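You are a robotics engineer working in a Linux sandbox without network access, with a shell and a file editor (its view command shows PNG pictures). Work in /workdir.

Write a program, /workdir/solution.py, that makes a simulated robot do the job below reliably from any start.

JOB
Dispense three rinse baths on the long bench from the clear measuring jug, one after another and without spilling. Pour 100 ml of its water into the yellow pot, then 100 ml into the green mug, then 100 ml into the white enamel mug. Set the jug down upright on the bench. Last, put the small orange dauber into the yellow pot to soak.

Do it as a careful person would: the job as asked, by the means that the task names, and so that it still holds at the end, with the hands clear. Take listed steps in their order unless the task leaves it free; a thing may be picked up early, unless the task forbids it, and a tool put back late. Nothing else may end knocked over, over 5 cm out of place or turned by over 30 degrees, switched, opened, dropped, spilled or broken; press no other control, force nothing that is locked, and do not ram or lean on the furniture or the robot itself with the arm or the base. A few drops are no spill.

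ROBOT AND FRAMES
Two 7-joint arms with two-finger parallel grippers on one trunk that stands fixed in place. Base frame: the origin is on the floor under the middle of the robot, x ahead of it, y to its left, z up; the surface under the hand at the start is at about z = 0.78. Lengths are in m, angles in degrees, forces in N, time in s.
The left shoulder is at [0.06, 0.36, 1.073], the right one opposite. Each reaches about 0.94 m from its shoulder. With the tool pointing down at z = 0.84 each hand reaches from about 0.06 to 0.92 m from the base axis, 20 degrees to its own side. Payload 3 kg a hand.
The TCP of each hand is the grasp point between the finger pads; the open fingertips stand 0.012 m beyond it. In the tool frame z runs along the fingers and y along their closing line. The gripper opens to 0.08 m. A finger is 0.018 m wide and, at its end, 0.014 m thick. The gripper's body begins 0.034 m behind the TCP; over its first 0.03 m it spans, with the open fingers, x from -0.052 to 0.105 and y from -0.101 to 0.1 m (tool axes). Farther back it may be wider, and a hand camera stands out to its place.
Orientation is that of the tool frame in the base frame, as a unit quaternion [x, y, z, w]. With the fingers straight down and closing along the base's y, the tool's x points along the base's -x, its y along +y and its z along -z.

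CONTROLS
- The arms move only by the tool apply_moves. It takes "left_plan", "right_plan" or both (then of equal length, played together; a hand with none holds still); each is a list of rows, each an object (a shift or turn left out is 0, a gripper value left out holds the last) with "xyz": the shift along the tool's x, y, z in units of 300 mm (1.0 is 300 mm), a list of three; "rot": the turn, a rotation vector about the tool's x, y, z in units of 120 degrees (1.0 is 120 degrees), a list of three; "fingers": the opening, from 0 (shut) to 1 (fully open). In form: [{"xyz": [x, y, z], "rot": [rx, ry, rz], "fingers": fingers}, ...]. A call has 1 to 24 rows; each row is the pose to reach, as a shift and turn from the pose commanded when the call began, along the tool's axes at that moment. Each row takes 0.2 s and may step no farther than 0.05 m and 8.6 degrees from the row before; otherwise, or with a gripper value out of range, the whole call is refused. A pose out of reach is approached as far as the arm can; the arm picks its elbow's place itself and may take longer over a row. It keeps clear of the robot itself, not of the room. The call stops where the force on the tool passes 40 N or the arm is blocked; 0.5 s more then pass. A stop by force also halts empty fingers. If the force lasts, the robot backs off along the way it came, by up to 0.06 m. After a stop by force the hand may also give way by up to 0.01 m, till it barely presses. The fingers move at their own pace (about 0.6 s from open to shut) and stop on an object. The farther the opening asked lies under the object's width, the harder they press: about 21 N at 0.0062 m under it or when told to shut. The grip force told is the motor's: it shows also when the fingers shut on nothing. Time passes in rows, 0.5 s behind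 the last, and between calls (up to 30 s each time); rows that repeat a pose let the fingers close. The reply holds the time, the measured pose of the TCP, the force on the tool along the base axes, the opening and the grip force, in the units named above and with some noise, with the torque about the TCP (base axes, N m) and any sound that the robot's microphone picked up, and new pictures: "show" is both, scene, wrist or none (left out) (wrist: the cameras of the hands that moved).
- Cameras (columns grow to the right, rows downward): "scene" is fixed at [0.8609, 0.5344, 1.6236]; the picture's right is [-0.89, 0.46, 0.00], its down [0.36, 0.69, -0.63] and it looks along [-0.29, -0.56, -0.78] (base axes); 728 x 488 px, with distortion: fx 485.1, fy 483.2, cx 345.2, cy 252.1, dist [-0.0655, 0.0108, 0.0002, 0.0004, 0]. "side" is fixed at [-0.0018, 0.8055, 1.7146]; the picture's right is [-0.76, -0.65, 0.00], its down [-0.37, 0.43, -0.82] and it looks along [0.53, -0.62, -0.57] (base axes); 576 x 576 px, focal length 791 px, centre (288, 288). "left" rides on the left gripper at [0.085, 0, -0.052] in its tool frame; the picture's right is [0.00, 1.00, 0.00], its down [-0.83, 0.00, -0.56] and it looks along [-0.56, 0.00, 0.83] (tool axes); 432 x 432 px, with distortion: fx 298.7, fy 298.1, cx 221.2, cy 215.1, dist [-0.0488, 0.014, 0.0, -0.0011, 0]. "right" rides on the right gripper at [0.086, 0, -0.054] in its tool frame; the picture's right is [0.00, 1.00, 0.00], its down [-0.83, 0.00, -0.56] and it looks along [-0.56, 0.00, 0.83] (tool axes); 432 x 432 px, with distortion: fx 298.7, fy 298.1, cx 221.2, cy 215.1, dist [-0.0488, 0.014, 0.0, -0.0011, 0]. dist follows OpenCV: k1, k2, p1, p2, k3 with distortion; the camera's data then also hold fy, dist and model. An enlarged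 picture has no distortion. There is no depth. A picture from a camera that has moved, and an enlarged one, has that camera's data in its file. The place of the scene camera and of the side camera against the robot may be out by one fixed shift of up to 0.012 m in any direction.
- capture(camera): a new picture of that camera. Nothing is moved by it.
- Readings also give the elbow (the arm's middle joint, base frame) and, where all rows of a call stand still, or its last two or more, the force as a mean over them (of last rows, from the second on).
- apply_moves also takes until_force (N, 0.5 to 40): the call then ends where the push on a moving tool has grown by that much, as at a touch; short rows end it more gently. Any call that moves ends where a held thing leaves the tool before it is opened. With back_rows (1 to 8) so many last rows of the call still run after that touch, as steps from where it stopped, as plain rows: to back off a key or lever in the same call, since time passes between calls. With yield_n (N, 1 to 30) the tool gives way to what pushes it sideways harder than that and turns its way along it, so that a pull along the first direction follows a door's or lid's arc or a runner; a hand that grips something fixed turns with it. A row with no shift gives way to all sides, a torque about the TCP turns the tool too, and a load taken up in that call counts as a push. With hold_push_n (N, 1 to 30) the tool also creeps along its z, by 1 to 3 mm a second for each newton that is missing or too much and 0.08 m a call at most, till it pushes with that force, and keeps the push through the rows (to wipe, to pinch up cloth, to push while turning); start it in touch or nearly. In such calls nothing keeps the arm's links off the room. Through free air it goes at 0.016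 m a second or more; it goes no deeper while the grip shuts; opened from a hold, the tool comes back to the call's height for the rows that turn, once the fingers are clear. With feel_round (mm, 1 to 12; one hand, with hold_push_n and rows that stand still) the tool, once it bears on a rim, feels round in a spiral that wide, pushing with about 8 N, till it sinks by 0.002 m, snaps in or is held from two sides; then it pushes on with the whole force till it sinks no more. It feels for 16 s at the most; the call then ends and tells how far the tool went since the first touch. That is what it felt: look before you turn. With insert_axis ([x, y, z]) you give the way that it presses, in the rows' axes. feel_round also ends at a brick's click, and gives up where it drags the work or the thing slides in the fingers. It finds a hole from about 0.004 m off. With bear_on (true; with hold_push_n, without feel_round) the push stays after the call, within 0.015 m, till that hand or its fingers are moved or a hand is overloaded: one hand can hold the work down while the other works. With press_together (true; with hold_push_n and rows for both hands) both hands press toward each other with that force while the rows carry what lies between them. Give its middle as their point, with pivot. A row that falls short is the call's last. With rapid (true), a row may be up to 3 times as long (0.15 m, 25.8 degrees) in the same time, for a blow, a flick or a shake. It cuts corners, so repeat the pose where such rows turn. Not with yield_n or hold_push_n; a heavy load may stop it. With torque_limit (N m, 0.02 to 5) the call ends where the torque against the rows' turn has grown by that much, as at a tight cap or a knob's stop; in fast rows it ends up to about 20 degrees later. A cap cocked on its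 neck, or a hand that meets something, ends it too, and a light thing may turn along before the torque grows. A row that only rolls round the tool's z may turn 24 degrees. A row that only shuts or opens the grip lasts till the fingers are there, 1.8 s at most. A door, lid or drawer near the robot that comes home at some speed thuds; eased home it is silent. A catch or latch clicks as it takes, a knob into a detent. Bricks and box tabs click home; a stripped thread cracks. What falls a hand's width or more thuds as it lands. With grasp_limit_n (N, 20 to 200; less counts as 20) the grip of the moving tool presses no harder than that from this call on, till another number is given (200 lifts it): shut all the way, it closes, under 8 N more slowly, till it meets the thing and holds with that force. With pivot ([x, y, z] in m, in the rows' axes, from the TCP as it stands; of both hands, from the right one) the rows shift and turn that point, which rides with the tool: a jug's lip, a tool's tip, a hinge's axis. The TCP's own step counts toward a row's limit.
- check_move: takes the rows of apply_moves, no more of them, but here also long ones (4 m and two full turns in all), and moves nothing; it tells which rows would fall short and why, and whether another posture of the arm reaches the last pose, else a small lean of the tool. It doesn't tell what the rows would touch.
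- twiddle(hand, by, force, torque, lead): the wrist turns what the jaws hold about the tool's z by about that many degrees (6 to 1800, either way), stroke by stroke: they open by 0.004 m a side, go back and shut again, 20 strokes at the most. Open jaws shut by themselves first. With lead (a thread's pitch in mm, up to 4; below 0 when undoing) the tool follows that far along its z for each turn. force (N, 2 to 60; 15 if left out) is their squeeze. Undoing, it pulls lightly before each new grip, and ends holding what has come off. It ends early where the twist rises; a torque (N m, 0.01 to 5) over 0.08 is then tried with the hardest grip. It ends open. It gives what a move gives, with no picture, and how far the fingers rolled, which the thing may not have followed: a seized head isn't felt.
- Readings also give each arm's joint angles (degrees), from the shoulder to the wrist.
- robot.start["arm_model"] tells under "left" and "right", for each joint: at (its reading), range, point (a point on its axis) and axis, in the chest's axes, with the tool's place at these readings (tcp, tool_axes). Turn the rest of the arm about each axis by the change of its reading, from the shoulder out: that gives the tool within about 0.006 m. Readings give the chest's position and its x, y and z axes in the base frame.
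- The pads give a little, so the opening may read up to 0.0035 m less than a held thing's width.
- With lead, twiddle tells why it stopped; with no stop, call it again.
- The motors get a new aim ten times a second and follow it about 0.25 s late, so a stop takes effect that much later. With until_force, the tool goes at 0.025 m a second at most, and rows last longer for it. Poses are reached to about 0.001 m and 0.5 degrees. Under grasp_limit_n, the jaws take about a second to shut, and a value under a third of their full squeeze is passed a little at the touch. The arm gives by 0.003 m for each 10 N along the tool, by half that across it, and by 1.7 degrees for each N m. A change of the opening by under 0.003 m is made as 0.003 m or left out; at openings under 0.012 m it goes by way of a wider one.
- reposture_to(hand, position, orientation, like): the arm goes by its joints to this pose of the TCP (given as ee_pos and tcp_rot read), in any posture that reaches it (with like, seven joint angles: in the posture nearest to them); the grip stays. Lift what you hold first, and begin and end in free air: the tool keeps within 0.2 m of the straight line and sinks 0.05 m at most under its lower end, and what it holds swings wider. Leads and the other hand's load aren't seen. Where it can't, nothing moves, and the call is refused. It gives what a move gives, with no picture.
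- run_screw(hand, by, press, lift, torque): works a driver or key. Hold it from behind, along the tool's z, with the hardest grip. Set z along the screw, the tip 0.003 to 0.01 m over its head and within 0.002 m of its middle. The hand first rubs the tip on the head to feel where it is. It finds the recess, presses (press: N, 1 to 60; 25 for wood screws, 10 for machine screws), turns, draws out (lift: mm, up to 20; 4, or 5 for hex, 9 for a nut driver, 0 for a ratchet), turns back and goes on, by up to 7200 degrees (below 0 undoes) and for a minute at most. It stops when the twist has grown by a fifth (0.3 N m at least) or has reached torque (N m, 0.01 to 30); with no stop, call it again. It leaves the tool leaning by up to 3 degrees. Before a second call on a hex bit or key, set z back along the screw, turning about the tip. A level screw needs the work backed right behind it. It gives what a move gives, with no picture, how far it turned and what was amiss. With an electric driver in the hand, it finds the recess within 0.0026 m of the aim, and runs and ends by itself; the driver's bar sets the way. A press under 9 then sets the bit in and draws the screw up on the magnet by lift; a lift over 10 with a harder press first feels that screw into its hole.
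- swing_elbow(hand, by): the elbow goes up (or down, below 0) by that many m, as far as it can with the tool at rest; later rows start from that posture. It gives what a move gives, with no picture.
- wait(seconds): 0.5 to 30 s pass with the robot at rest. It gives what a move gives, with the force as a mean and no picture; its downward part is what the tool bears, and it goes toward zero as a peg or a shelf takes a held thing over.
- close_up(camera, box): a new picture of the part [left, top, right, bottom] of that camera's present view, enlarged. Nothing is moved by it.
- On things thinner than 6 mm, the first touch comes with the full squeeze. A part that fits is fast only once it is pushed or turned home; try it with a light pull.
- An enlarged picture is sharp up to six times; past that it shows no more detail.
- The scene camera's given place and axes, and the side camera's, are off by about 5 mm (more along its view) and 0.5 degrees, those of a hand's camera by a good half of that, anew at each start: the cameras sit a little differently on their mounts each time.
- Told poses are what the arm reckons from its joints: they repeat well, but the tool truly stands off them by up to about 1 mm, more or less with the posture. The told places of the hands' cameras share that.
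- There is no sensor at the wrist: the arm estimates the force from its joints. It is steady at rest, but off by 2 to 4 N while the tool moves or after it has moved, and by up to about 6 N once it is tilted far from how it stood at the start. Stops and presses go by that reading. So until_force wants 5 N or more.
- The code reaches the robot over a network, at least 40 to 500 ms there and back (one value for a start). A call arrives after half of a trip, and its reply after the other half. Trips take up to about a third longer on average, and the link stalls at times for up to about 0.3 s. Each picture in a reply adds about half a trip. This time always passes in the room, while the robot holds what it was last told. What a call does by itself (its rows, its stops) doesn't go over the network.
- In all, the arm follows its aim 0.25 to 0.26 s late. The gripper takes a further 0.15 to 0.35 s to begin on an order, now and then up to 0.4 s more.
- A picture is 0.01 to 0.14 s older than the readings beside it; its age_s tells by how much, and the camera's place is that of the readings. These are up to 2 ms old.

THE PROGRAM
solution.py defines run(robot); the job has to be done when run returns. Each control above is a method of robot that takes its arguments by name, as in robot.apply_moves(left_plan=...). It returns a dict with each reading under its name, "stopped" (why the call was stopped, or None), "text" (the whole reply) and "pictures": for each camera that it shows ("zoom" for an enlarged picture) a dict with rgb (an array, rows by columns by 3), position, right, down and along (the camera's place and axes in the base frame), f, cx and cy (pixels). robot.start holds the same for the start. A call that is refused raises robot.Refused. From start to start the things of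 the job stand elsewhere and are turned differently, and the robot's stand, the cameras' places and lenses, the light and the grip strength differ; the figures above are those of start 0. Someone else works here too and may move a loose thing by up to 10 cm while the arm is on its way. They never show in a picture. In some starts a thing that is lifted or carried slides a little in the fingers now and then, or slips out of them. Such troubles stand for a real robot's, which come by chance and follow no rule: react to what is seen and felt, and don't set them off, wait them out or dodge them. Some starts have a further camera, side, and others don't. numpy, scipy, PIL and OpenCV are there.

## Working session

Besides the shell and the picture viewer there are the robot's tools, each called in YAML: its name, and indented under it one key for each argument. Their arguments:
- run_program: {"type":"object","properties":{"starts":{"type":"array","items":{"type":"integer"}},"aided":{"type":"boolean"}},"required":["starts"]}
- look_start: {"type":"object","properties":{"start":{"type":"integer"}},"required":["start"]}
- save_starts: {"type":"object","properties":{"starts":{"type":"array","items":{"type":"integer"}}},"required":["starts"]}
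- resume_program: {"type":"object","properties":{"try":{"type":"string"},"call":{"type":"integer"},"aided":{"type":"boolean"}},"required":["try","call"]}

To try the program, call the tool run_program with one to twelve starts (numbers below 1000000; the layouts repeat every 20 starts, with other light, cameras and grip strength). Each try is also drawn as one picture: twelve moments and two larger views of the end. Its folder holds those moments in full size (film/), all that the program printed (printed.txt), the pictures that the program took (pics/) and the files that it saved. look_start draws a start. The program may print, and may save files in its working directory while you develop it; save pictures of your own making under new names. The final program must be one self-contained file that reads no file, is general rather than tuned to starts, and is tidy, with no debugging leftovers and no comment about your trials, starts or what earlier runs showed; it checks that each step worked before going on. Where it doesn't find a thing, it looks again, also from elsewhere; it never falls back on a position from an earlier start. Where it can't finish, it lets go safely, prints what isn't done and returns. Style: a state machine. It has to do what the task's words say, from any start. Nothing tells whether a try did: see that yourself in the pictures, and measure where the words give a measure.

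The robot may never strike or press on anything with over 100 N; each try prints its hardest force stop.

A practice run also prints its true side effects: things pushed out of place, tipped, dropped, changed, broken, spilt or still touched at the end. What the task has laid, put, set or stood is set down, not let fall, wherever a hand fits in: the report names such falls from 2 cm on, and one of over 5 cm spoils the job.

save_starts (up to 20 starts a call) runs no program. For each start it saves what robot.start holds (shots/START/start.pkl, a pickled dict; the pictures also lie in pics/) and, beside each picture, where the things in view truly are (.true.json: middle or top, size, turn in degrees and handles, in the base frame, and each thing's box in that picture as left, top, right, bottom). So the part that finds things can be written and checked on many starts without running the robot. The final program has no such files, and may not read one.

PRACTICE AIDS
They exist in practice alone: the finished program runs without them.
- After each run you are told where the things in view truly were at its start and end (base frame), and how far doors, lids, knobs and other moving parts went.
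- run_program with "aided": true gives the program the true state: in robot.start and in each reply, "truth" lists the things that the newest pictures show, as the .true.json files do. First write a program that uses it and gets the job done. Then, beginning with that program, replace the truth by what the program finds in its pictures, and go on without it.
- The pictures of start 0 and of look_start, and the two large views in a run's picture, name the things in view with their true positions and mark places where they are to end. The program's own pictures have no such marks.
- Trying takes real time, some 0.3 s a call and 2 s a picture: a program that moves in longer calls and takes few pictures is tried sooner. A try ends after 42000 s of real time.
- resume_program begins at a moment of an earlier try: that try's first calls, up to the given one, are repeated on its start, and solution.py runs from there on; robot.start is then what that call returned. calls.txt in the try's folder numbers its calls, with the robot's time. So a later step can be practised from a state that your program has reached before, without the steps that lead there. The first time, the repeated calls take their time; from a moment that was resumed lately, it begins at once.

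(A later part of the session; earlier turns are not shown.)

```bash
cd /workdir; cat src/s8_job.py
```

```text
from s6_pour import *  # BUILD-DROP
from s7_eyes import *  # BUILD-DROP


# ---------------------------------------------------------------- the job

class State(Enum):
    SURVEY = auto()
    TAKE_JUG = auto()
    FETCH_JUG = auto()
    GAUGE = auto()
    POUR = auto()
    SET_DOWN = auto()
    TAKE_DAUBER = auto()
    SOAK = auto()
    CHECK = auto()
    RECOVER = auto()
    GIVE_UP = auto()
    DONE = auto()


class Job:
    """The state machine. Each state is the method of the same name, which returns the next state."""
    MAX_STEPS, MAX_SETBACKS = 70, 10

    def __init__(self, robot):
        self.room = Room(find_bench([View(robot.start['pictures'][side]) for side in SIDES]))
        self.arms = {side: Arm(robot, side, self.room) for side in SIDES}
        self.eyes = Eyes(robot, self.room, self.arms)
        self.refused = robot.Refused
        self.arm = self.held = self.grip = None     # the arm at work, what it holds and how
        self.fresh_grip = None                      # that grip as it was before any sliding
        self.volume = 0.0                           # the water in the jug, once it is gauged
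        self.due = list(CUPS)                       # the cups that still wait for water
        self.bath = 0.0                             # the water in the first of them
        self.tipped = None                          # the tilts of a dose that is not yet gauged
        self.lead = 0.5                             # how far doses run ahead, as a tilt; rather too high at first
        self.unread = False                         # whether the jug is being gripped anew for want of a reading
        self.blind = []                             # the ways of pouring at which the next cup did not show
        self.jug_down = self.soaking = False

    # ------------------------------------------------------------ moving and looking

    def other(self, arm):
        return self.arms['left' if arm.side == 'right' else 'right']

    def travel(self, arm, goals, costs=0.0, **options):
        """Go to the best of the goals; tells whether there was one."""
        choice = arm.choose([[goal] for goal in goals], costs, **options)
        if choice:
            arm.glide(goals[choice[0]], choice[1], **(CAREFULLY if 'hull' in options else {}))
        return bool(choice)

    def parking(self, arm):
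        """Poses out of the way beside the work, with the camera on it; the best comes first."""
        side = SIDES[arm.side]
        return [looking([min(0.34, self.room.edge + 0.04) + x, (0.52 + y) * side, 1.28 + z],
                        [self.room.middle, 0.02 * side, 0.82], UP)
                for x, y, z in ((0, 0, 0), (0.05, 0, 0.05), (0.05, -0.05, 0.05), (0, 0.05, 0))]

    def park(self, arm):
        if not self.travel(arm, self.parking(arm), 3 * np.arange(4)):
            arm.repose(shift(0.4, 0.4 * SIDES[arm.side], 1.2) @ FINGERS_DOWN)
            self.travel(arm, self.parking(arm), 3 * np.arange(4))

    def overlook(self, arm, x, y, height=1.35):
        """Put the camera high over that place; tells whether the arm could."""
        eye = np.array([x, y, height])
        home = (arm.shoulder - eye) * [1, 1, 0]
        turns = np.array([0, 45, -45, 90, -90])
        goals = [looking(eye, [x + 0.02, y / 2, 0.8], turn(z=angle)[:3, :3] @ home) for angle in turns]
        return self.travel(arm, goals, abs(turns) / 10)

    def look(self):
        """Bring all that stands on the bench up to date; gives the things seen."""
        self.arm.rest(0.5)
        views = [self.eyes.view(side) for side in SIDES]
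        if self.held == JUG:
            for view in views:
                view.blank_out([carried(self.arm.measured @ inverse(self.grip), JUG_BELLY)])
        return [thing for thing in THINGS if thing != self.held and self.eyes.locate(thing, views)]

    def moved(self, layout, things=THINGS, by=0.012):
        return any(apart(self.room.things[thing], layout[thing]) > by for thing in things if thing != self.held)

    def grasp(self, arm, thing, grip, long_way):
        """Come down on a thing, looking again at each stage, and close the fingers on it."""
        if self.arm not in (None, arm):
            self.park(self.arm)
        self.arm, layout, (narrowest, widest) = arm, dict(self.room.things), WIDTHS[thing]
        arm.glide(shift(z=HOVER) @ layout[thing] @ grip, long_way, opening=widest + 0.028)
        if thing not in self.look() or self.moved(layout):
            raise Stopped(f'things have moved near the {thing}')
        arm.glide(shift(z=0.06) @ self.room.things[thing] @ grip, step=0.025)
        self.look()
        if self.moved(layout):
            raise Stopped(f'things have moved near the {thing}')
        goal = self.room.things[thing] @ grip
        if arm.touch(goal) and apart(arm.measured, goal) > 0.004:
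            raise Stopped(f'the hand met something on its way down to the {thing}')
        arm.set_fingers(0)
        if not narrowest < arm.opening < widest:
            raise Stopped(f'the fingers missed the {thing}')
        self.held, self.grip, self.fresh_grip = thing, grip, grip
        try:
            arm.glide(shift(z=CARRY if thing == JUG else HOVER) @ goal, step=0.012)
            self.check_hold()
            if thing == JUG and not self.follow_slide():
                raise Stopped('the jug slid in the fingers')
        except Stopped:
            if self.holds():
                self.put_down()
            raise

    def holds(self):
        return self.held is not None and self.arm.opening > WIDTHS[self.held][0]

    def check_hold(self):
        if not self.holds():
            raise Stopped(f'the {self.held} has left the fingers')

    def watch_jug(self, levels=None):
        """The grip on the upright jug and its water, as far as the other hand's close-up shows them."""
        self.check_hold()
        view = self.eyes.view(self.other(self.arm).side)
        view = self.eyes.enlarged(view, carried(self.arm.measured @ inverse(self.grip), JUG_HULL))
        return fit_carried(view, self.arm.measured, self.fresh_grip, levels)

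    def firm(self):
        """Whether the jug still hangs in the fingers much as it was taken."""
        slid, turned = (self.grip - self.fresh_grip)[2, 3], self.grip @ inverse(self.fresh_grip)
        return slid < 0.011 and tilt(turned) < 6 and np.linalg.norm(rotation_vector(turned)) < 9

    def follow_slide(self):
        """Look how far the jug has slid down in the fingers; tells whether it is still firm."""
        grip, _ = self.watch_jug()
        if grip is not None:
            twisted = tilt(grip @ inverse(self.fresh_grip)) > 6       # finer turns do not show well from here
            self.grip = grip if twisted else shift(z=(grip - self.grip)[2, 3]) @ self.grip
        return self.firm()

    def measure_jug(self, expected):
        """Show the jug to the other hand, to learn how it hangs. Gives whether it showed, and its water or None.

        A reading that is far from the expected one has to be borne out from another place.
        """
        arm, readings, shown = self.arm, [], False
        goals, costs = gauging_poses(self.room, self.grip, self.other(arm).pose)
        least, most = (max(self.volume - 2 * DOSE, 20), self.volume + 15) if self.volume else (200, 700)
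        for _ in range(4):
            self.travel(arm, goals, costs, **laden(self.grip))
            arm.rest(1.5)
            grip, volume = self.watch_jug(np.arange(level_of(least), level_of(most), 0.0003))
            if grip is not None:
                self.grip, shown = grip, True
            if volume is not None:
                readings.append(volume)
                alike = [reading for reading in readings if abs(reading - volume) < 8]
                if abs(volume - expected) < 20 or len(alike) > 1:
                    return True, np.mean(alike)
            costs = costs + 10 * (apart(goals, arm.pose) < 0.07)
        return shown, None

    def dose_tilts(self):
        """The tilts for what the bath lacks. A large dose errs on the short side, since it can be topped up."""
        lack = DOSE - self.bath
        return dosing_tilts(self.volume, lack) - max(self.lead, np.interp(lack, [10, 60], [-0.5, 0.2]))

    def prospect(self, arm, grip):
        """What it costs to take the jug by that grip and to pour what is due, and the way round to it."""
        errand = down_to(self.room.things[JUG] @ grip)
        (cost,), (long_way,), (path,) = arm.rate(errand[None], without=(JUG,))
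        if not np.isfinite(cost):
            return np.inf, long_way
        arm, watcher = arm.after(np.concatenate([path, errand[::-1]])), self.parking(self.other(arm))[0]
        for later, cup in enumerate(self.due):
            _, jugs, costs = ways_to_pour(self.room, cup, (self.volume or 4 * DOSE) - later * DOSE, watcher)
            ratings, _, paths = arm.rate(jugs @ grip, **laden(grip))
            best = np.argmin(ratings + costs)
            if not np.isfinite(ratings[best] + costs[best]):
                return (cost + 20 * (len(self.due) - later) if later else np.inf), long_way
            cost += ratings[best] + costs[best]
            arm = arm.after(paths[best, :-len(jugs[best]) + 1])
        return cost, long_way

    # ------------------------------------------------------------ the states

    def survey(self):
        """Find all things from above, from further places if need be, and park both hands."""
        missing, views = [thing for thing in THINGS if not (thing == DAUBER and self.soaking)], []
        for x, y in ((0.02, 0.17), (-0.1, 0.2), (0.12, 0.17), (0.02, 0.3)):
            for side, arm in self.arms.items():
                self.overlook(arm, self.room.middle + x, y * SIDES[side])
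            arm.rest(0.5)
            latest = [self.eyes.view(side) for side in SIDES]
            missing = [thing for thing in missing if not (
                self.eyes.locate(thing, latest, afresh=True) or self.eyes.locate(thing, latest))]
            views += latest
            if not missing:
                break
        for arm in self.arms.values():
            self.park(arm)
        if missing:
            raise Failure(f'cannot find the {" or the ".join(map(str, missing))}')
        if not self.eyes.calibrated:
            arm.rest(0.5)
            self.eyes.swivel(views + [self.eyes.view(side) for side in SIDES])
            for thing in THINGS:
                self.eyes.locate(thing, views, afresh=True)
        self.arm = None
        return State.TAKE_DAUBER if self.jug_down and not self.due else State.TAKE_JUG

    def take_jug(self):
        """Take the jug by the arm and the grip that suit the pours best."""
        options = [(*self.prospect(arm, grip), arm, grip) for arm in self.arms.values() for grip in POURING_GRIPS]
        cost, long_way, arm, grip = min(options, key=lambda option: option[0])
        if not np.isfinite(cost):
            return State.FETCH_JUG
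        self.grasp(arm, JUG, grip, long_way)
        return State.GAUGE

    def fetch_jug(self):
        """The jug cannot be taken for pouring where it stands: take it anyhow, to move it."""
        errands = [down_to(self.room.things[JUG] @ grip) for grip in FETCHING_GRIPS]
        place = self.room.things[JUG][:3, 3]
        for arm in sorted(self.arms.values(), key=lambda arm: np.linalg.norm(place - arm.shoulder)):
            choice = arm.choose(errands, without=(JUG,))
            if choice:
                self.grasp(arm, JUG, FETCHING_GRIPS[choice[0]], choice[1])
                return State.SET_DOWN
        raise Failure('the jug is out of reach')

    def gauge(self):
        """Book the last dose by the water that is left. A jug that has slid far or cannot be read is gripped anew."""
        reckoned = self.volume - (0 if self.tipped is None else outflow(self.volume, self.tipped + self.lead))
        shown, volume = self.measure_jug(reckoned)
        self.unread = volume is None and not (self.unread and shown)
        if self.unread:
            return State.SET_DOWN
        if volume is None:
            if not reckoned:
                raise Stopped('the water in the jug does not show')
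            print('The water in the jug does not show; the dose is reckoned from the tilts.')
            volume = reckoned
        if self.tipped is not None:
            dose = max(self.volume - volume, 0.1)
            lead = brentq(lambda extra: outflow(self.volume, self.tipped + extra) - dose, -30, 30)
            self.lead += (lead - self.lead) / 2
            self.bath += dose
            if self.bath > DOSE - 6:
                print(f'{self.due.pop(0)}: {self.bath:.0f} ml')
                self.bath = 0.0
        self.volume, self.tipped = volume, None
        suitable = any(grip is self.fresh_grip for grip in POURING_GRIPS)
        return State.POUR if self.due and self.firm() and suitable else State.SET_DOWN

    def pour(self):
        """Carry the jug to the next cup, make sure of that cup's place, and tip out what it still lacks."""
        if self.blind:
            self.look()
        arm, cup, layout = self.arm, self.due[0], dict(self.room.things)
        pours, jugs, costs = ways_to_pour(self.room, cup, self.volume, self.other(arm).pose)
        costs += [5 * sum(abs(wrapped(pour.yaw - yaw)) < 40 for yaw in self.blind) for pour in pours]
        choice = arm.choose(jugs @ self.grip, costs, **laden(self.grip))
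        if not choice:
            return State.SET_DOWN
        pour = pours[choice[0]]
        arm.glide(pour.jug([0])[0] @ self.grip, choice[1], **CAREFULLY)
        self.look()
        if self.moved(layout, by=0.008):
            return State.POUR
        if not self.follow_slide():
            return State.SET_DOWN
        grip = self.grip
        try:
            arm.play(pour.jug(pour.ready * eased(16)) @ grip)
            seen = self.look()
            self.check_hold()
            if cup not in seen:
                self.blind.append(pour.yaw)
                raise Stopped(f'the {cup} does not show under the spout')
            if self.moved(layout, [cup]):
                return State.POUR
            grip = grip @ inverse(arm.measured) @ arm.pose      # the arm gives under the load
            self.tipped, self.blind = self.dose_tilts(), []
            arm.play(pour.jug(pour.ready + (self.tipped[0] - pour.ready) * eased(6)) @ grip)
            arm.play(pour.jug(self.tipped) @ grip)
        finally:
            arm.play(pour.jug(tilt(arm.pose @ inverse(grip)) * (1 - eased(18))) @ grip)
        return State.GAUGE

    def set_down(self):
        """Stand the jug on a free place: for good, or to grip it anew."""
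        arm, layout = self.arm, dict(self.room.things)
        places, costs = jug_places(self.room, bool(self.due))
        choice = arm.choose([down_to(place @ self.grip) for place in places], costs, **laden(self.grip))
        if not choice:
            raise Failure('there is no place for the jug')
        goal = places[choice[0]] @ self.grip
        arm.glide(shift(z=CARRY) @ goal, choice[1], **CAREFULLY)
        self.look()
        self.check_hold()
        if self.moved(layout):
            return State.SET_DOWN
        self.room.things[JUG] = places[choice[0]]
        self.put_down()
        if JUG not in self.look():
            raise Stopped('the jug does not show where it was set down')
        self.jug_down = not self.due
        return State.TAKE_DAUBER if self.jug_down else State.TAKE_JUG

    def put_down(self):
        """Lower what is held, from above its place, until the bench bears it; then let go."""
        arm, goal = self.arm, self.room.things[self.held] @ self.grip
        arm.glide(shift(z=0.065) @ goal, step=0.025)
        arm.touch(shift(z=-0.005) @ goal)
        if arm.measured[2, 3] > goal[2, 3] + 0.045:
            raise Stopped(f'the {self.held} met something over the bench')
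        self.let_go(min(arm.opening + 0.03, MAX_OPENING))

    def let_go(self, opening):
        self.arm.set_fingers(opening)
        self.held = None
        self.arm.glide(shift(z=HOVER) @ self.arm.pose, step=0.025)

    def take_dauber(self):
        """Take the dauber with the arm that reaches both it and the pot best."""
        dauber, options = self.room.things[DAUBER], []
        grips, costs = dauber_grips(self.room)
        errands = np.stack([down_to(dauber @ grip) for grip in grips])
        for arm in self.arms.values():
            ratings, long_way, paths = arm.rate(errands, **DAUBER_HAND)
            for index in np.argsort(ratings + costs)[:3]:
                if np.isfinite(ratings[index]):
                    tools, depths = dips(self.room.things[POT], grips[index], 0.025)
                    later = arm.after(np.concatenate([paths[index], errands[index, ::-1]]))
                    onward = later.rate(np.stack([down_to(tool) for tool in tools]), without=(DAUBER, POT))[0] + depths
                    options.append((ratings[index] + costs[index] + onward.min(), arm, grips[index], long_way[index]))
        cost, arm, grip, long_way = min(options, key=lambda option: option[0], default=(np.inf, None, None, None))
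        if not np.isfinite(cost):
            raise Failure('no arm can bring the dauber to the pot')
        self.grasp(arm, DAUBER, grip, long_way)
        return State.SOAK

    def soak(self):
        """Lower the dauber into the pot as far as the fingers fit, and let it go."""
        arm, layout = self.arm, dict(self.room.things)
        opening = arm.opening + 0.005
        tools, costs = dips(layout[POT], self.grip, opening)
        choice = arm.choose([down_to(tool) for tool in tools], costs, without=(DAUBER, POT))
        if not choice:
            raise Failure('the pot is out of reach')
        goal = tools[choice[0]]
        for height in (0.12, 0.075):
            arm.glide(shift(z=height) @ goal, choice[1] and height > 0.1, step=0.03)
            seen = self.look()
            self.check_hold()
            if POT not in seen or self.moved(layout):
                arm.glide(shift(z=0.12) @ goal)
                return State.SOAK
            goal = shift(*(self.room.things[POT] - layout[POT])[:3, 3]) @ tools[choice[0]]
        arm.touch(goal)
        self.let_go(opening)
        return State.CHECK

    def check(self):
        """Look into the pot for the dauber."""
        pot = self.room.things[POT]
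        eye = pot[:3, 3] + [0, 0, 0.36]
        home = (self.arm.shoulder - eye) * [1, 1, 0]
        self.travel(self.arm, [looking(eye, pot[:3, 3], turn(z=angle)[:3, :3] @ home) for angle in range(0, 360, 30)])
        self.look()
        view, pot = self.eyes.view(self.arm.side), self.room.things[POT]
        xs, ys = (pot[axis, 3] + np.arange(-0.03, 0.0301, 0.001) for axis in (0, 1))
        self.soaking = view.plan(view.coloured('shaded orange'), xs, ys, 0.04)[0].sum() > 80
        if not self.soaking:
            raise Stopped('the dauber does not show in the pot')
        self.park(self.arm)
        return State.DONE

    def recover(self):
        """After a setback: rise clear, and take up the job from what is still in the hand."""
        arm = self.arm
        if arm is None:
            return State.SURVEY
        if self.held:
            arm.set_fingers(0)      # a stop by force halts empty fingers, which would pass for a hold
        if self.holds():
            arm.glide(shift(z=max(BENCH_Z + 0.25 - arm.pose[2, 3], 0.01)) @ arm.pose, step=0.025)
            return State.SOAK if self.held == DAUBER else State.GAUGE
        arm.set_fingers(min(arm.opening + 0.02, MAX_OPENING))
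        self.held = None
        arm.glide(shift(z=max(BENCH_Z + 0.27 - arm.pose[2, 3], 0.01)) @ arm.pose, step=0.025)
        self.park(arm)
        return State.SURVEY

    def give_up(self):
        """Put back what is in the hand, and tell what is not done."""
        undone = [f'the bath in the {cup}' for cup in self.due]
        undone += ['setting the jug down'] * (not self.jug_down) + ['soaking the dauber'] * (not self.soaking)
        print('Not done:', ', '.join(undone) or 'moving the hands clear')
        with contextlib.suppress(Stopped, self.refused):
            if self.held:
                above = shift(z=HOVER) @ self.room.things[self.held] @ self.grip
                self.arm.glide(shift(z=max(above[2, 3] - self.arm.pose[2, 3], 0.001)) @ self.arm.pose, **CAREFULLY)
                self.travel(self.arm, [above], **laden(self.grip) if self.held == JUG else DAUBER_HAND)
                self.put_down()
            for arm in self.arms.values():
                self.park(arm)
        return State.DONE


def run(robot):
    job, state, setbacks = Job(robot), State.SURVEY, 0
    for step in itertools.count():
        if state is State.DONE:
            break
        try:
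            state = getattr(job, state.name.lower())()
        except (Stopped, robot.Refused) as trouble:
            print(f'{state.name}: {trouble}')
            setbacks += 1
            state = State.RECOVER if setbacks < job.MAX_SETBACKS else State.GIVE_UP
        except (Failure, ValueError) as failure:
            print(f'{state.name}: {failure}')
            state = State.GIVE_UP
        if step == job.MAX_STEPS:
            state = State.GIVE_UP
```

```bash
cd /workdir; cat src/s5_arm.py src/s6_pour.py
```

```text
from s2_shapes import *  # BUILD-DROP


# ---------------------------------------------------------------- the arms

ROW_SHIFT, ROW_TURN, MAX_ROWS = 0.3, 120, 24       # the units of a row, and the rows in a call
LINK_RADIUS = 0.075


class Stopped(Exception):
    """A move did not get to its end."""


def sweep(start, goals, fractions, long_way=False):
    """Poses on the straight way from start to each goal, turning about the vertical one way or the other."""
    begin, ends = Rotation.from_matrix(start[:3, :3]), Rotation.from_matrix(goals[:, :3, :3])
    change = (ends * begin.inv()).as_quat()
    spin = wrapped(2 * np.degrees(np.arctan2(change[:, 2], change[:, 3])))
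    lean = (begin.inv() * Rotation.from_rotvec(-spin[:, None] * UP, degrees=True) * ends).as_rotvec()
    spin = spin - np.copysign(360, spin) * long_way
    poses = np.tile(np.eye(4), (len(goals), len(fractions), 1, 1))
    for k, part in enumerate(fractions):
        spun = Rotation.from_rotvec(part * spin[:, None] * UP, degrees=True)
        poses[:, k, :3, :3] = (spun * begin * Rotation.from_rotvec(part * lean)).as_matrix()
        poses[:, k, :3, 3] = start[:3, 3] + part * (goals[:, :3, 3] - start[:3, 3])
    return poses


def eased(rows):
    """Fractions of a move, one for each row, that start and end gently."""
    return (1 - np.cos(np.linspace(0, np.pi, rows + 1)[1:])) / 2


class Chain:
    """The kinematics of one arm, for many postures at once."""

    def __init__(self, model, chest):
        self.zero = np.array(model['at'])
        self.points = np.array(model['point']) + chest
        self.axes = unit(np.array(model['axis']))
        self.crossing = np.cross(np.eye(3), self.axes[:, None])
        self.tool = framed(np.array(model['tcp']) + chest, *np.array(model['tool_axes']))
        self.limits = np.array(model['range'], float)
        self.limits[3] = 36, 168        # the elbow keeps well short of being stretched or folded

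    def forward(self, joints):
        """The tool's pose, and a point on each joint's axis with that axis."""
        link = np.tile(np.eye(4), (len(joints), 1, 1))
        points, axes = np.empty((2, len(joints), 7, 3))
        for i, angle in enumerate(np.radians(joints - self.zero).T[:, :, None, None]):
            points[:, i] = link[:, :3, :3] @ self.points[i] + link[:, :3, 3]
            axes[:, i] = link[:, :3, :3] @ self.axes[i]
            move = np.tile(np.eye(4), (len(joints), 1, 1))
            cross = self.crossing[i]
            move[:, :3, :3] += np.sin(angle) * cross + (1 - np.cos(angle)) * (cross @ cross)
            move[:, :3, 3] = self.points[i] - move[:, :3, :3] @ self.points[i]
            link = link @ move
        return link @ self.tool, points, axes

    def follow(self, joints, paths):
        """Track paths by the least joint motion, as the arm does: postures, links and the worst miss."""
        joints = np.tile(joints, (len(paths), 1))
        postures, links, miss = [], [], np.zeros(len(paths))
        for goals in np.swapaxes(paths, 0, 1):
            for _ in range(4):
                tool, points, axes = self.forward(joints)
                twist = goals[:, :3, :3] @ np.swapaxes(tool[:, :3, :3], 1, 2)
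                twist = (twist - np.swapaxes(twist, 1, 2))[:, [2, 0, 1], [1, 2, 0]] / 2
                error = np.hstack([goals[:, :3, 3] - tool[:, :3, 3], 0.3 * twist])
                effect = np.concatenate([np.cross(axes, tool[:, None, :3, 3] - points), 0.3 * axes], 2)
                step = effect @ np.linalg.solve(np.swapaxes(effect, 1, 2) @ effect + 2e-4 * np.eye(6), error[..., None])
                joints = joints + np.clip(np.degrees(step[..., 0]), -25, 25)
            miss = np.maximum(miss, np.linalg.norm(error, axis=1))
            postures.append(joints)
            wrist = tool[:, :3, 3] - 0.21 * tool[:, :3, 2]
            links.append(np.stack([points[:, 3], (points[:, 3] + points[:, 5]) / 2, points[:, 5], wrist], 1))
        return np.stack(postures, 1), np.stack(links, 1), miss


class Arm:
    """One arm. `pose` is where the tool has been told to be, `measured` where it says it is."""

    def __init__(self, robot, side, room):
        self.robot, self.side, self.room = robot, side, room
        self.chain = Chain(robot.start['arm_model'][side], np.array(robot.start['chest position']))
        self.shoulder = self.chain.points[0]
        self.read(robot.start)
        self.pose = self.measured

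    def read(self, reply):
        self.measured = shift(*reply[f'{self.side}_ee_pos'])
        self.measured[:3, :3] = Rotation.from_quat(reply[f'{self.side}_tcp_rot']).as_matrix()
        self.joints = np.array(reply[f'{self.side}_joint angles'])
        self.opening = reply[f'{self.side}_opening']

    def solids(self):
        """Convex solids, each given by points, that cover the arm as it stands."""
        joints = self.chain.forward(self.joints[None])[1][0]
        knots = [*joints[[0, 3, 5]], *carried(self.measured, lattice([0], [0], [-0.21, -0.14]))]
        ball, radii = unit(lattice(*[[-1, -0.4, 0.4, 1]] * 3)), (LINK_RADIUS, LINK_RADIUS, 0.06, 0.06)
        links = [middle + radius * ball for a, b, radius in zip(knots, knots[1:], radii)
                 for middle in np.linspace(a, b, 10)]
        hand = [lattice([-0.032, 0.032], [-0.1, 0.1], [-0.09, -0.035]),
                lattice([-0.053, 0.113], [-0.022, 0.022], [-0.083, -0.042])]
        hand += [lattice([-0.009, 0.009], sign * (self.opening / 2 + np.array(sides)), depths) for sign in (1, -1)
                 for sides, depths in (([0, 0.014], [-0.008, 0.012]), ([0.008, 0.024], [-0.035, -0.008]))]
        return links + [carried(self.measured, box) for box in hand]

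    def plan(self, poses, **fingers):
        rows, last = [], np.zeros(3)
        for step in inverse(self.pose) @ np.asarray(poses):
            vector = rotation_vector(step)
            if np.linalg.norm(vector - last) > 180:     # keep turning on past a half turn
                vector = vector - 360 * unit(vector)
            rows.append(dict(xyz=(step[:3, 3] / ROW_SHIFT).tolist(), rot=(vector / ROW_TURN).tolist(), **fingers))
            last = vector
        return {f'{self.side}_plan': rows}

    def play(self, poses, opening=None, **options):
        """Run through the poses, one a row."""
        fingers = {} if opening is None else {'fingers': float(np.clip(opening / MAX_OPENING, 0, 1))}
        for first in range(0, len(poses), MAX_ROWS):
            part = poses[first:first + MAX_ROWS]
            reply = self.robot.apply_moves(**self.plan(part, **fingers), **options)
            self.read(reply)
            short = f'{self.side} hand out of reach' in reply['text']
            self.pose = self.measured if reply['stopped'] or short else part[-1]
            if reply['stopped'] or short:
                raise Stopped(reply['stopped'] or 'out of reach')

    def glide(self, goal, long_way=False, step=0.04, swing=7.5, **options):
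        """Go straight to the goal, by no more than that step and swing in a row."""
        start = self.pose
        probe = sweep(start, goal[None], [0.01], long_way)[0, 0]
        rows = 50 * np.pi * max(np.linalg.norm(probe[:3, 3] - start[:3, 3]) / step,
                                np.linalg.norm(rotation_vector(inverse(start) @ probe)) / swing)
        calls = int(rows // MAX_ROWS) + 1
        for call in range(calls):
            fractions = (call + eased(int(rows / calls) + 1)) / calls
            self.play(sweep(start, goal[None], fractions, long_way)[0], **options)

    def repose(self, goal):
        """Go to the goal by the joints, into the posture nearest to the one at the start."""
        self.read(self.robot.reposture_to(
            hand=self.side, position=goal[:3, 3].tolist(), like=self.robot.start[f'{self.side}_joint angles'],
            orientation=Rotation.from_matrix(goal[:3, :3]).as_quat().tolist()))
        self.pose = self.measured

    def touch(self, goal):
        """Go slowly toward the goal; tells whether something was met on the way."""
        try:
            self.glide(goal, step=0.004, until_force=8)
        except Stopped:
            return True
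        return False

    def set_fingers(self, opening):
        self.play([self.pose], opening)
        self.rest(0.5)

    def rest(self, seconds):
        self.read(self.robot.wait(seconds=seconds))

    def rate(self, errands, hull=HAND_HULL, without=(), margin=0.006):
        """Rate errands: rows of tool poses, each begun by a straight way from here to its first pose.

        Gives the cost of each (infinite where it cannot be done), whether its first turn goes the long
        way round, and its whole path. `hull` holds points of the hand and its load, in the tool frame.
        """
        ways = [sweep(self.pose, errands[:, 0], np.arange(1, 10) / 10, long_way) for long_way in (False, True)]
        paths = np.concatenate([np.concatenate([way, errands], 1) for way in ways])
        postures, links, miss = self.chain.follow(self.joints, paths)
        slack = np.minimum(postures - self.chain.limits[:, 0], self.chain.limits[:, 1] - postures)[:, 1:].min((1, 2))
        sound = (miss < 0.004) & (slack > 2)
        gap = np.full(len(paths), -1.0)
        if sound.any():
            gap[sound] = np.minimum(self.room.gap(carried(paths[sound, 1:], hull), without).min((1, 2)),
                                    self.room.gap(links[sound, 1:]).min((1, 2)) - LINK_RADIUS)
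        travel = np.abs(np.diff(postures, axis=1)).max(2).sum(1)
        cost = travel / 300 + 3 * np.exp(-np.maximum(slack, 0) / 10) + 3 * np.exp(-np.maximum(gap, 0) / 0.01)
        cost = np.where(gap > margin, cost, np.inf).reshape(2, -1)
        long_way = cost.argmin(0)
        return cost.min(0), long_way.astype(bool), paths[long_way * len(errands) + np.arange(len(errands))]

    def after(self, path):
        """This arm as it would be at the end of the path."""
        arm = copy.copy(self)
        arm.pose, arm.joints = path[-1], self.chain.follow(self.joints, path[None])[0][0, -1]
        return arm

    def accepts(self, path):
        """Whether the robot itself finds that it can follow the path."""
        picks = np.unique(np.linspace(0, len(path) - 1, MAX_ROWS).round().astype(int))
        return 'fall short' not in self.robot.check_move(**self.plan(path[picks]))['text']

    def choose(self, errands, costs=0.0, **options):
        """The best errand that can be done: its index and the way round to it, or None."""
        ratings, long_way, paths = self.rate(np.asarray(errands), **options)
        ratings = ratings + costs
        for index in np.argsort(ratings)[:8]:
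            if np.isfinite(ratings[index]) and self.accepts(paths[index]):
                return index, long_way[index]
        return None
from s5_arm import *  # BUILD-DROP


# ---------------------------------------------------------------- pouring

DOSE = 100
CARRY = 0.13        # how high over the bench the jug's bottom travels
READY = 10          # how far short of its brim the jug is tipped for a last look
ROW_TIME = 0.2
WEIR = 1.22         # the flow in ml a second when the jug is tipped one degree past its brim


def outflow(volume, tilts):
    """What runs out while the jug goes through these tilts, one a row. The spout acts as a weir."""
    left = volume
    for angle in np.interp(np.arange(0, len(tilts) - 1, 0.25), range(len(tilts)), tilts):
        left -= ROW_TIME / 4 * WEIR * max(angle - brim_tilt(left), 0) ** 2
    return volume - left


def dosing_tilts(volume, dose):
    """The tilts, one for each row of a single call, that let the dose run out at an even flow."""
    start = brim_tilt(volume) - 3
    drained = brim_tilt(volume - dose * np.clip(np.arange(-3, 18) / 17, 0, 1)) - brim_tilt(volume)

    def tilts(lead):
        rise = start + drained + lead * np.append(eased(6), np.ones(15))
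        return np.append(rise, rise[-1] - [4, 11, 18])

    return tilts(brentq(lambda lead: outflow(volume, tilts(lead)) - dose, 0, 30))


class Pour:
    """One way to tip the jug over a cup: its lip sinks toward the cup's middle as the tilt grows.

    The spout points to `yaw`. While the jug is still upright, its lip stands `ahead` beyond the cup.
    """
    TILTS = np.arange(0, 91, 3.0)
    TIPPED = np.stack([turn(y=angle) @ shift(*-LIP) for angle in TILTS])

    def __init__(self, room, cup, volume, yaw, ahead):
        self.yaw, self.frame = yaw, standing(*room.things[cup][:2, 3], yaw, cup.height)
        self.ready = brim_tilt(volume) - READY
        self.deepest = min(brim_tilt(volume - DOSE) + 12, 88)
        self.forward = ahead * np.maximum(1 - self.TILTS / (self.ready + READY - 2), 0) - 0.006
        poses = self.frame @ np.stack([shift(x) for x in self.forward]) @ self.TIPPED
        needed = np.maximum(room.lift(carried(poses, JUG_HULL), 0.008), 0.015)
        needed = np.maximum.accumulate(needed[::-1])[::-1]
        descent = CARRY + JUG_HEIGHT - cup.height - needed[0]
        self.height = needed + descent * np.maximum(1 - self.TILTS / self.ready, 0)
        fall = np.interp(self.ready + READY + 2, self.TILTS, self.height)
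        self.cost = 100 * max(fall - 0.022, 0) + 2 * ahead if fall < 0.06 else np.inf

    def jug(self, tilts):
        """The jug's pose at each of the tilts."""
        forward, height = (np.interp(tilts, self.TILTS, values) for values in (self.forward, self.height))
        return np.stack([self.frame @ shift(x, 0, z) @ turn(y=angle) @ shift(*-LIP)
                         for x, z, angle in zip(forward, height, tilts)])


def ways_to_pour(room, cup, volume, watcher):
    """The pours into that cup, each with the jug's poses from upright to its deepest tilt, and their costs.

    Pours toward the watching hand cost less, since the jug does not hide the cup from it.
    """
    pours = [Pour(room, cup, volume, yaw, ahead) for yaw in range(0, 360, 15) for ahead in (0, 0.1, 0.2)]
    sight = unit((watcher - room.things[cup])[:2, 3])
    costs = np.array([pour.cost + 3 * max(0.5 - sight @ pour.frame[:2, 0], 0) for pour in pours])
    return pours, np.stack([pour.jug(np.linspace(0, pour.deepest, 10)) for pour in pours]), costs


# ---------------------------------------------------------------- grips and places

def wall_grips(*sides):
    """Grips deep down on the jug's wall, that far round from the spout to either side."""
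    return [turn(z=sign * side) @ shift(0.0561, 0, 0.114) @ turn(y=3.7) @ turn(z=flip) @ FINGERS_DOWN
            for side in sides for sign in (1, -1) for flip in (90, -90)]


# A grip is the tool's pose in the frame of the thing.
POURING_GRIPS, FETCHING_GRIPS = wall_grips(156), wall_grips(60, 90, 120)
WIDTHS = {JUG: (0.0012, 0.01), DAUBER: (0.012, 0.026)}       # the openings at which a thing is in the fingers
DAUBER_HAND = dict(hull=hand_hull(0.054), without=(DAUBER,), margin=0.002)
CAREFULLY = dict(step=0.03, swing=6)
HOVER = 0.15        # how high over a grip the hand travels


def laden(grip):
    """The arguments by which an arm rates errands with the jug in that grip."""
    hull = np.vstack([hand_hull(WIDTHS[JUG][1]), carried(inverse(grip), JUG_HULL)])
    return dict(hull=hull, without=(JUG,), margin=0.004)


def down_to(tool):
    """The errand from hovering over a tool pose down to it."""
    return np.stack([shift(z=height) @ tool for height in np.linspace(HOVER, 0, 6)])


def jug_places(room, to_grip_anew):
    """The likeliest free places for the jug, with their costs. Mid-bench is best, clear of pot and dauber."""
    xs, ys, yaws = lattice(room.edge + np.arange(0.09, 0.45, 0.025), np.arange(-0.24, 0.28, 0.03),
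                           range(-180, 180, 30)).T
    places = np.stack([standing(*place) for place in zip(xs, ys, yaws)])
    gap = room.gap(carried(places, JUG_HULL[JUG_HULL[:, 2] < 0.03]) + [0, 0, 0.01], (JUG,)).min(1)
    costs = 3 * np.exp(-gap / 0.02)
    if to_grip_anew:
        handles = carried(places, HANDLE_TOP)[:, 0]
        costs += abs(yaws) / 90 + 40 * np.maximum(np.hypot(handles[:, 0] - 0.06, abs(handles[:, 1]) + 0.36) - 0.66, 0)
    else:
        costs += 150 * (np.maximum(abs(xs - room.middle) - 0.13, 0) + np.maximum(abs(ys) - 0.12, 0))
        for thing in (POT, DAUBER):
            costs += 20 * np.maximum(0.19 - apart(places, room.things[thing]), 0)
    best = np.argsort(np.where(gap > 0.015, costs, np.inf))[:150]
    return places[best], costs[best]


def gauging_poses(room, grip, watcher):
    """Tool poses in which the watching hand sees the carried jug from the side against bare bench, with costs."""
    places = lattice(room.edge + np.arange(0.0, 0.4, 0.04), np.arange(-0.28, 0.3, 0.04), range(0, 360, 15))
    jugs = np.stack([standing(*place, CARRY) for place in places])
    camera = watcher @ CAMERA
    sight = inverse(jugs) @ camera[:, 3]
    picture = carried(inverse(camera), jugs[:, :3, 3] + 0.07 * UP)
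    level = np.hypot(sight[:, 0], sight[:, 1])
    in_view = (np.hypot(picture[:, 0], picture[:, 1]) < 0.4 * picture[:, 2]) & (picture[:, 1] < 0.12 * picture[:, 2])
    sound = in_view & (abs(sight[:, 0]) < 0.5 * level) & (level > 0.3)
    jugs, costs = jugs[sound], (8 * level + 4 * abs(sight[:, 0]))[sound]
    points = carried(jugs, np.vstack([ring(0.05, np.array([[0.0], [0.05]]), np.arange(0, 360, 30)), HANDLE_BAR[:5:2]]))
    eye = camera[:3, 3]
    for height in (0.0, 0.07):
        behind = eye + (points - eye) * (eye[2] - BENCH_Z - height) / (eye - points)[..., 2:]
        gap = np.minimum(room.gap(behind, (JUG,)), behind[..., 0] - room.edge)
        costs = costs + 10 * np.clip(1 - gap / 0.025, 0, 1).mean(1)
    return jugs @ grip, costs


def dauber_grips(room):
    """The likeliest grips on the dauber, with their costs. Those that let it hang below the fingers are best."""
    pose = room.things[DAUBER]
    if tilt(pose) > 45:
        leans, flips, _ = lattice([0, 15, -15, 30, -30, 45, -45], [0, 180], [0]).T
        grips = np.stack([shift(-0.0065, 0, 0.029 + 0.012 * lean / 45) @ turn(y=90 + lean) @ turn(z=flip)
                          for lean, flip in zip(leans, flips)])
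        costs = -abs(leans) / 30
    else:
        yaws, leans, heights = lattice(range(0, 360, 10), [0, 8, -8, 17, -17, 30, -30, 45, -45], [0.051, 0.055]).T
        grips = np.stack([shift(z=height) @ turn(z=yaw) @ FINGERS_DOWN @ turn(y=lean)
                          for yaw, lean, height in zip(yaws, leans, heights)])
        costs = abs(leans) / 20 + 400 * (heights - heights.min())
    hands = carried(pose @ grips, DAUBER_HAND['hull'])
    costs = costs + 10 * np.exp(-room.gap(hands, (DAUBER,)).min(1) / 0.005)
    best = [index for index in np.argsort(costs) if hands[index, :, 2].min() > BENCH_Z + 0.001][:220]
    return grips[best], costs[best]


def dips(pot, grip, opening):
    """Tool poses that hold the dauber as deep in the pot as the fingers fit, with their costs."""
    dauber = carried(inverse(grip), DAUBER_HULL)
    tools, costs = [], []
    for lean in (0, 10, -10, 20, -20, 30, -30):
        tool = FINGERS_DOWN @ turn(y=lean)
        points = carried(tool, np.vstack([dauber, hand_hull(opening)]))
        for depth in np.arange(0.03, -0.012, -0.001):
            middle, radius = cv2.minEnclosingCircle(points[points[:, 2] < depth, :2].astype(np.float32))
            if radius < POT.mouth - 0.002:
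                tool = shift(-middle[0], -middle[1], POT.height - depth) @ tool
                tools += [standing(*pot[:2, 3], yaw) @ tool for yaw in range(0, 360, 15)]
                costs += [200 * carried(tool, dauber)[:, 2].min()] * 24
                break
    return tools, np.array(costs)
```

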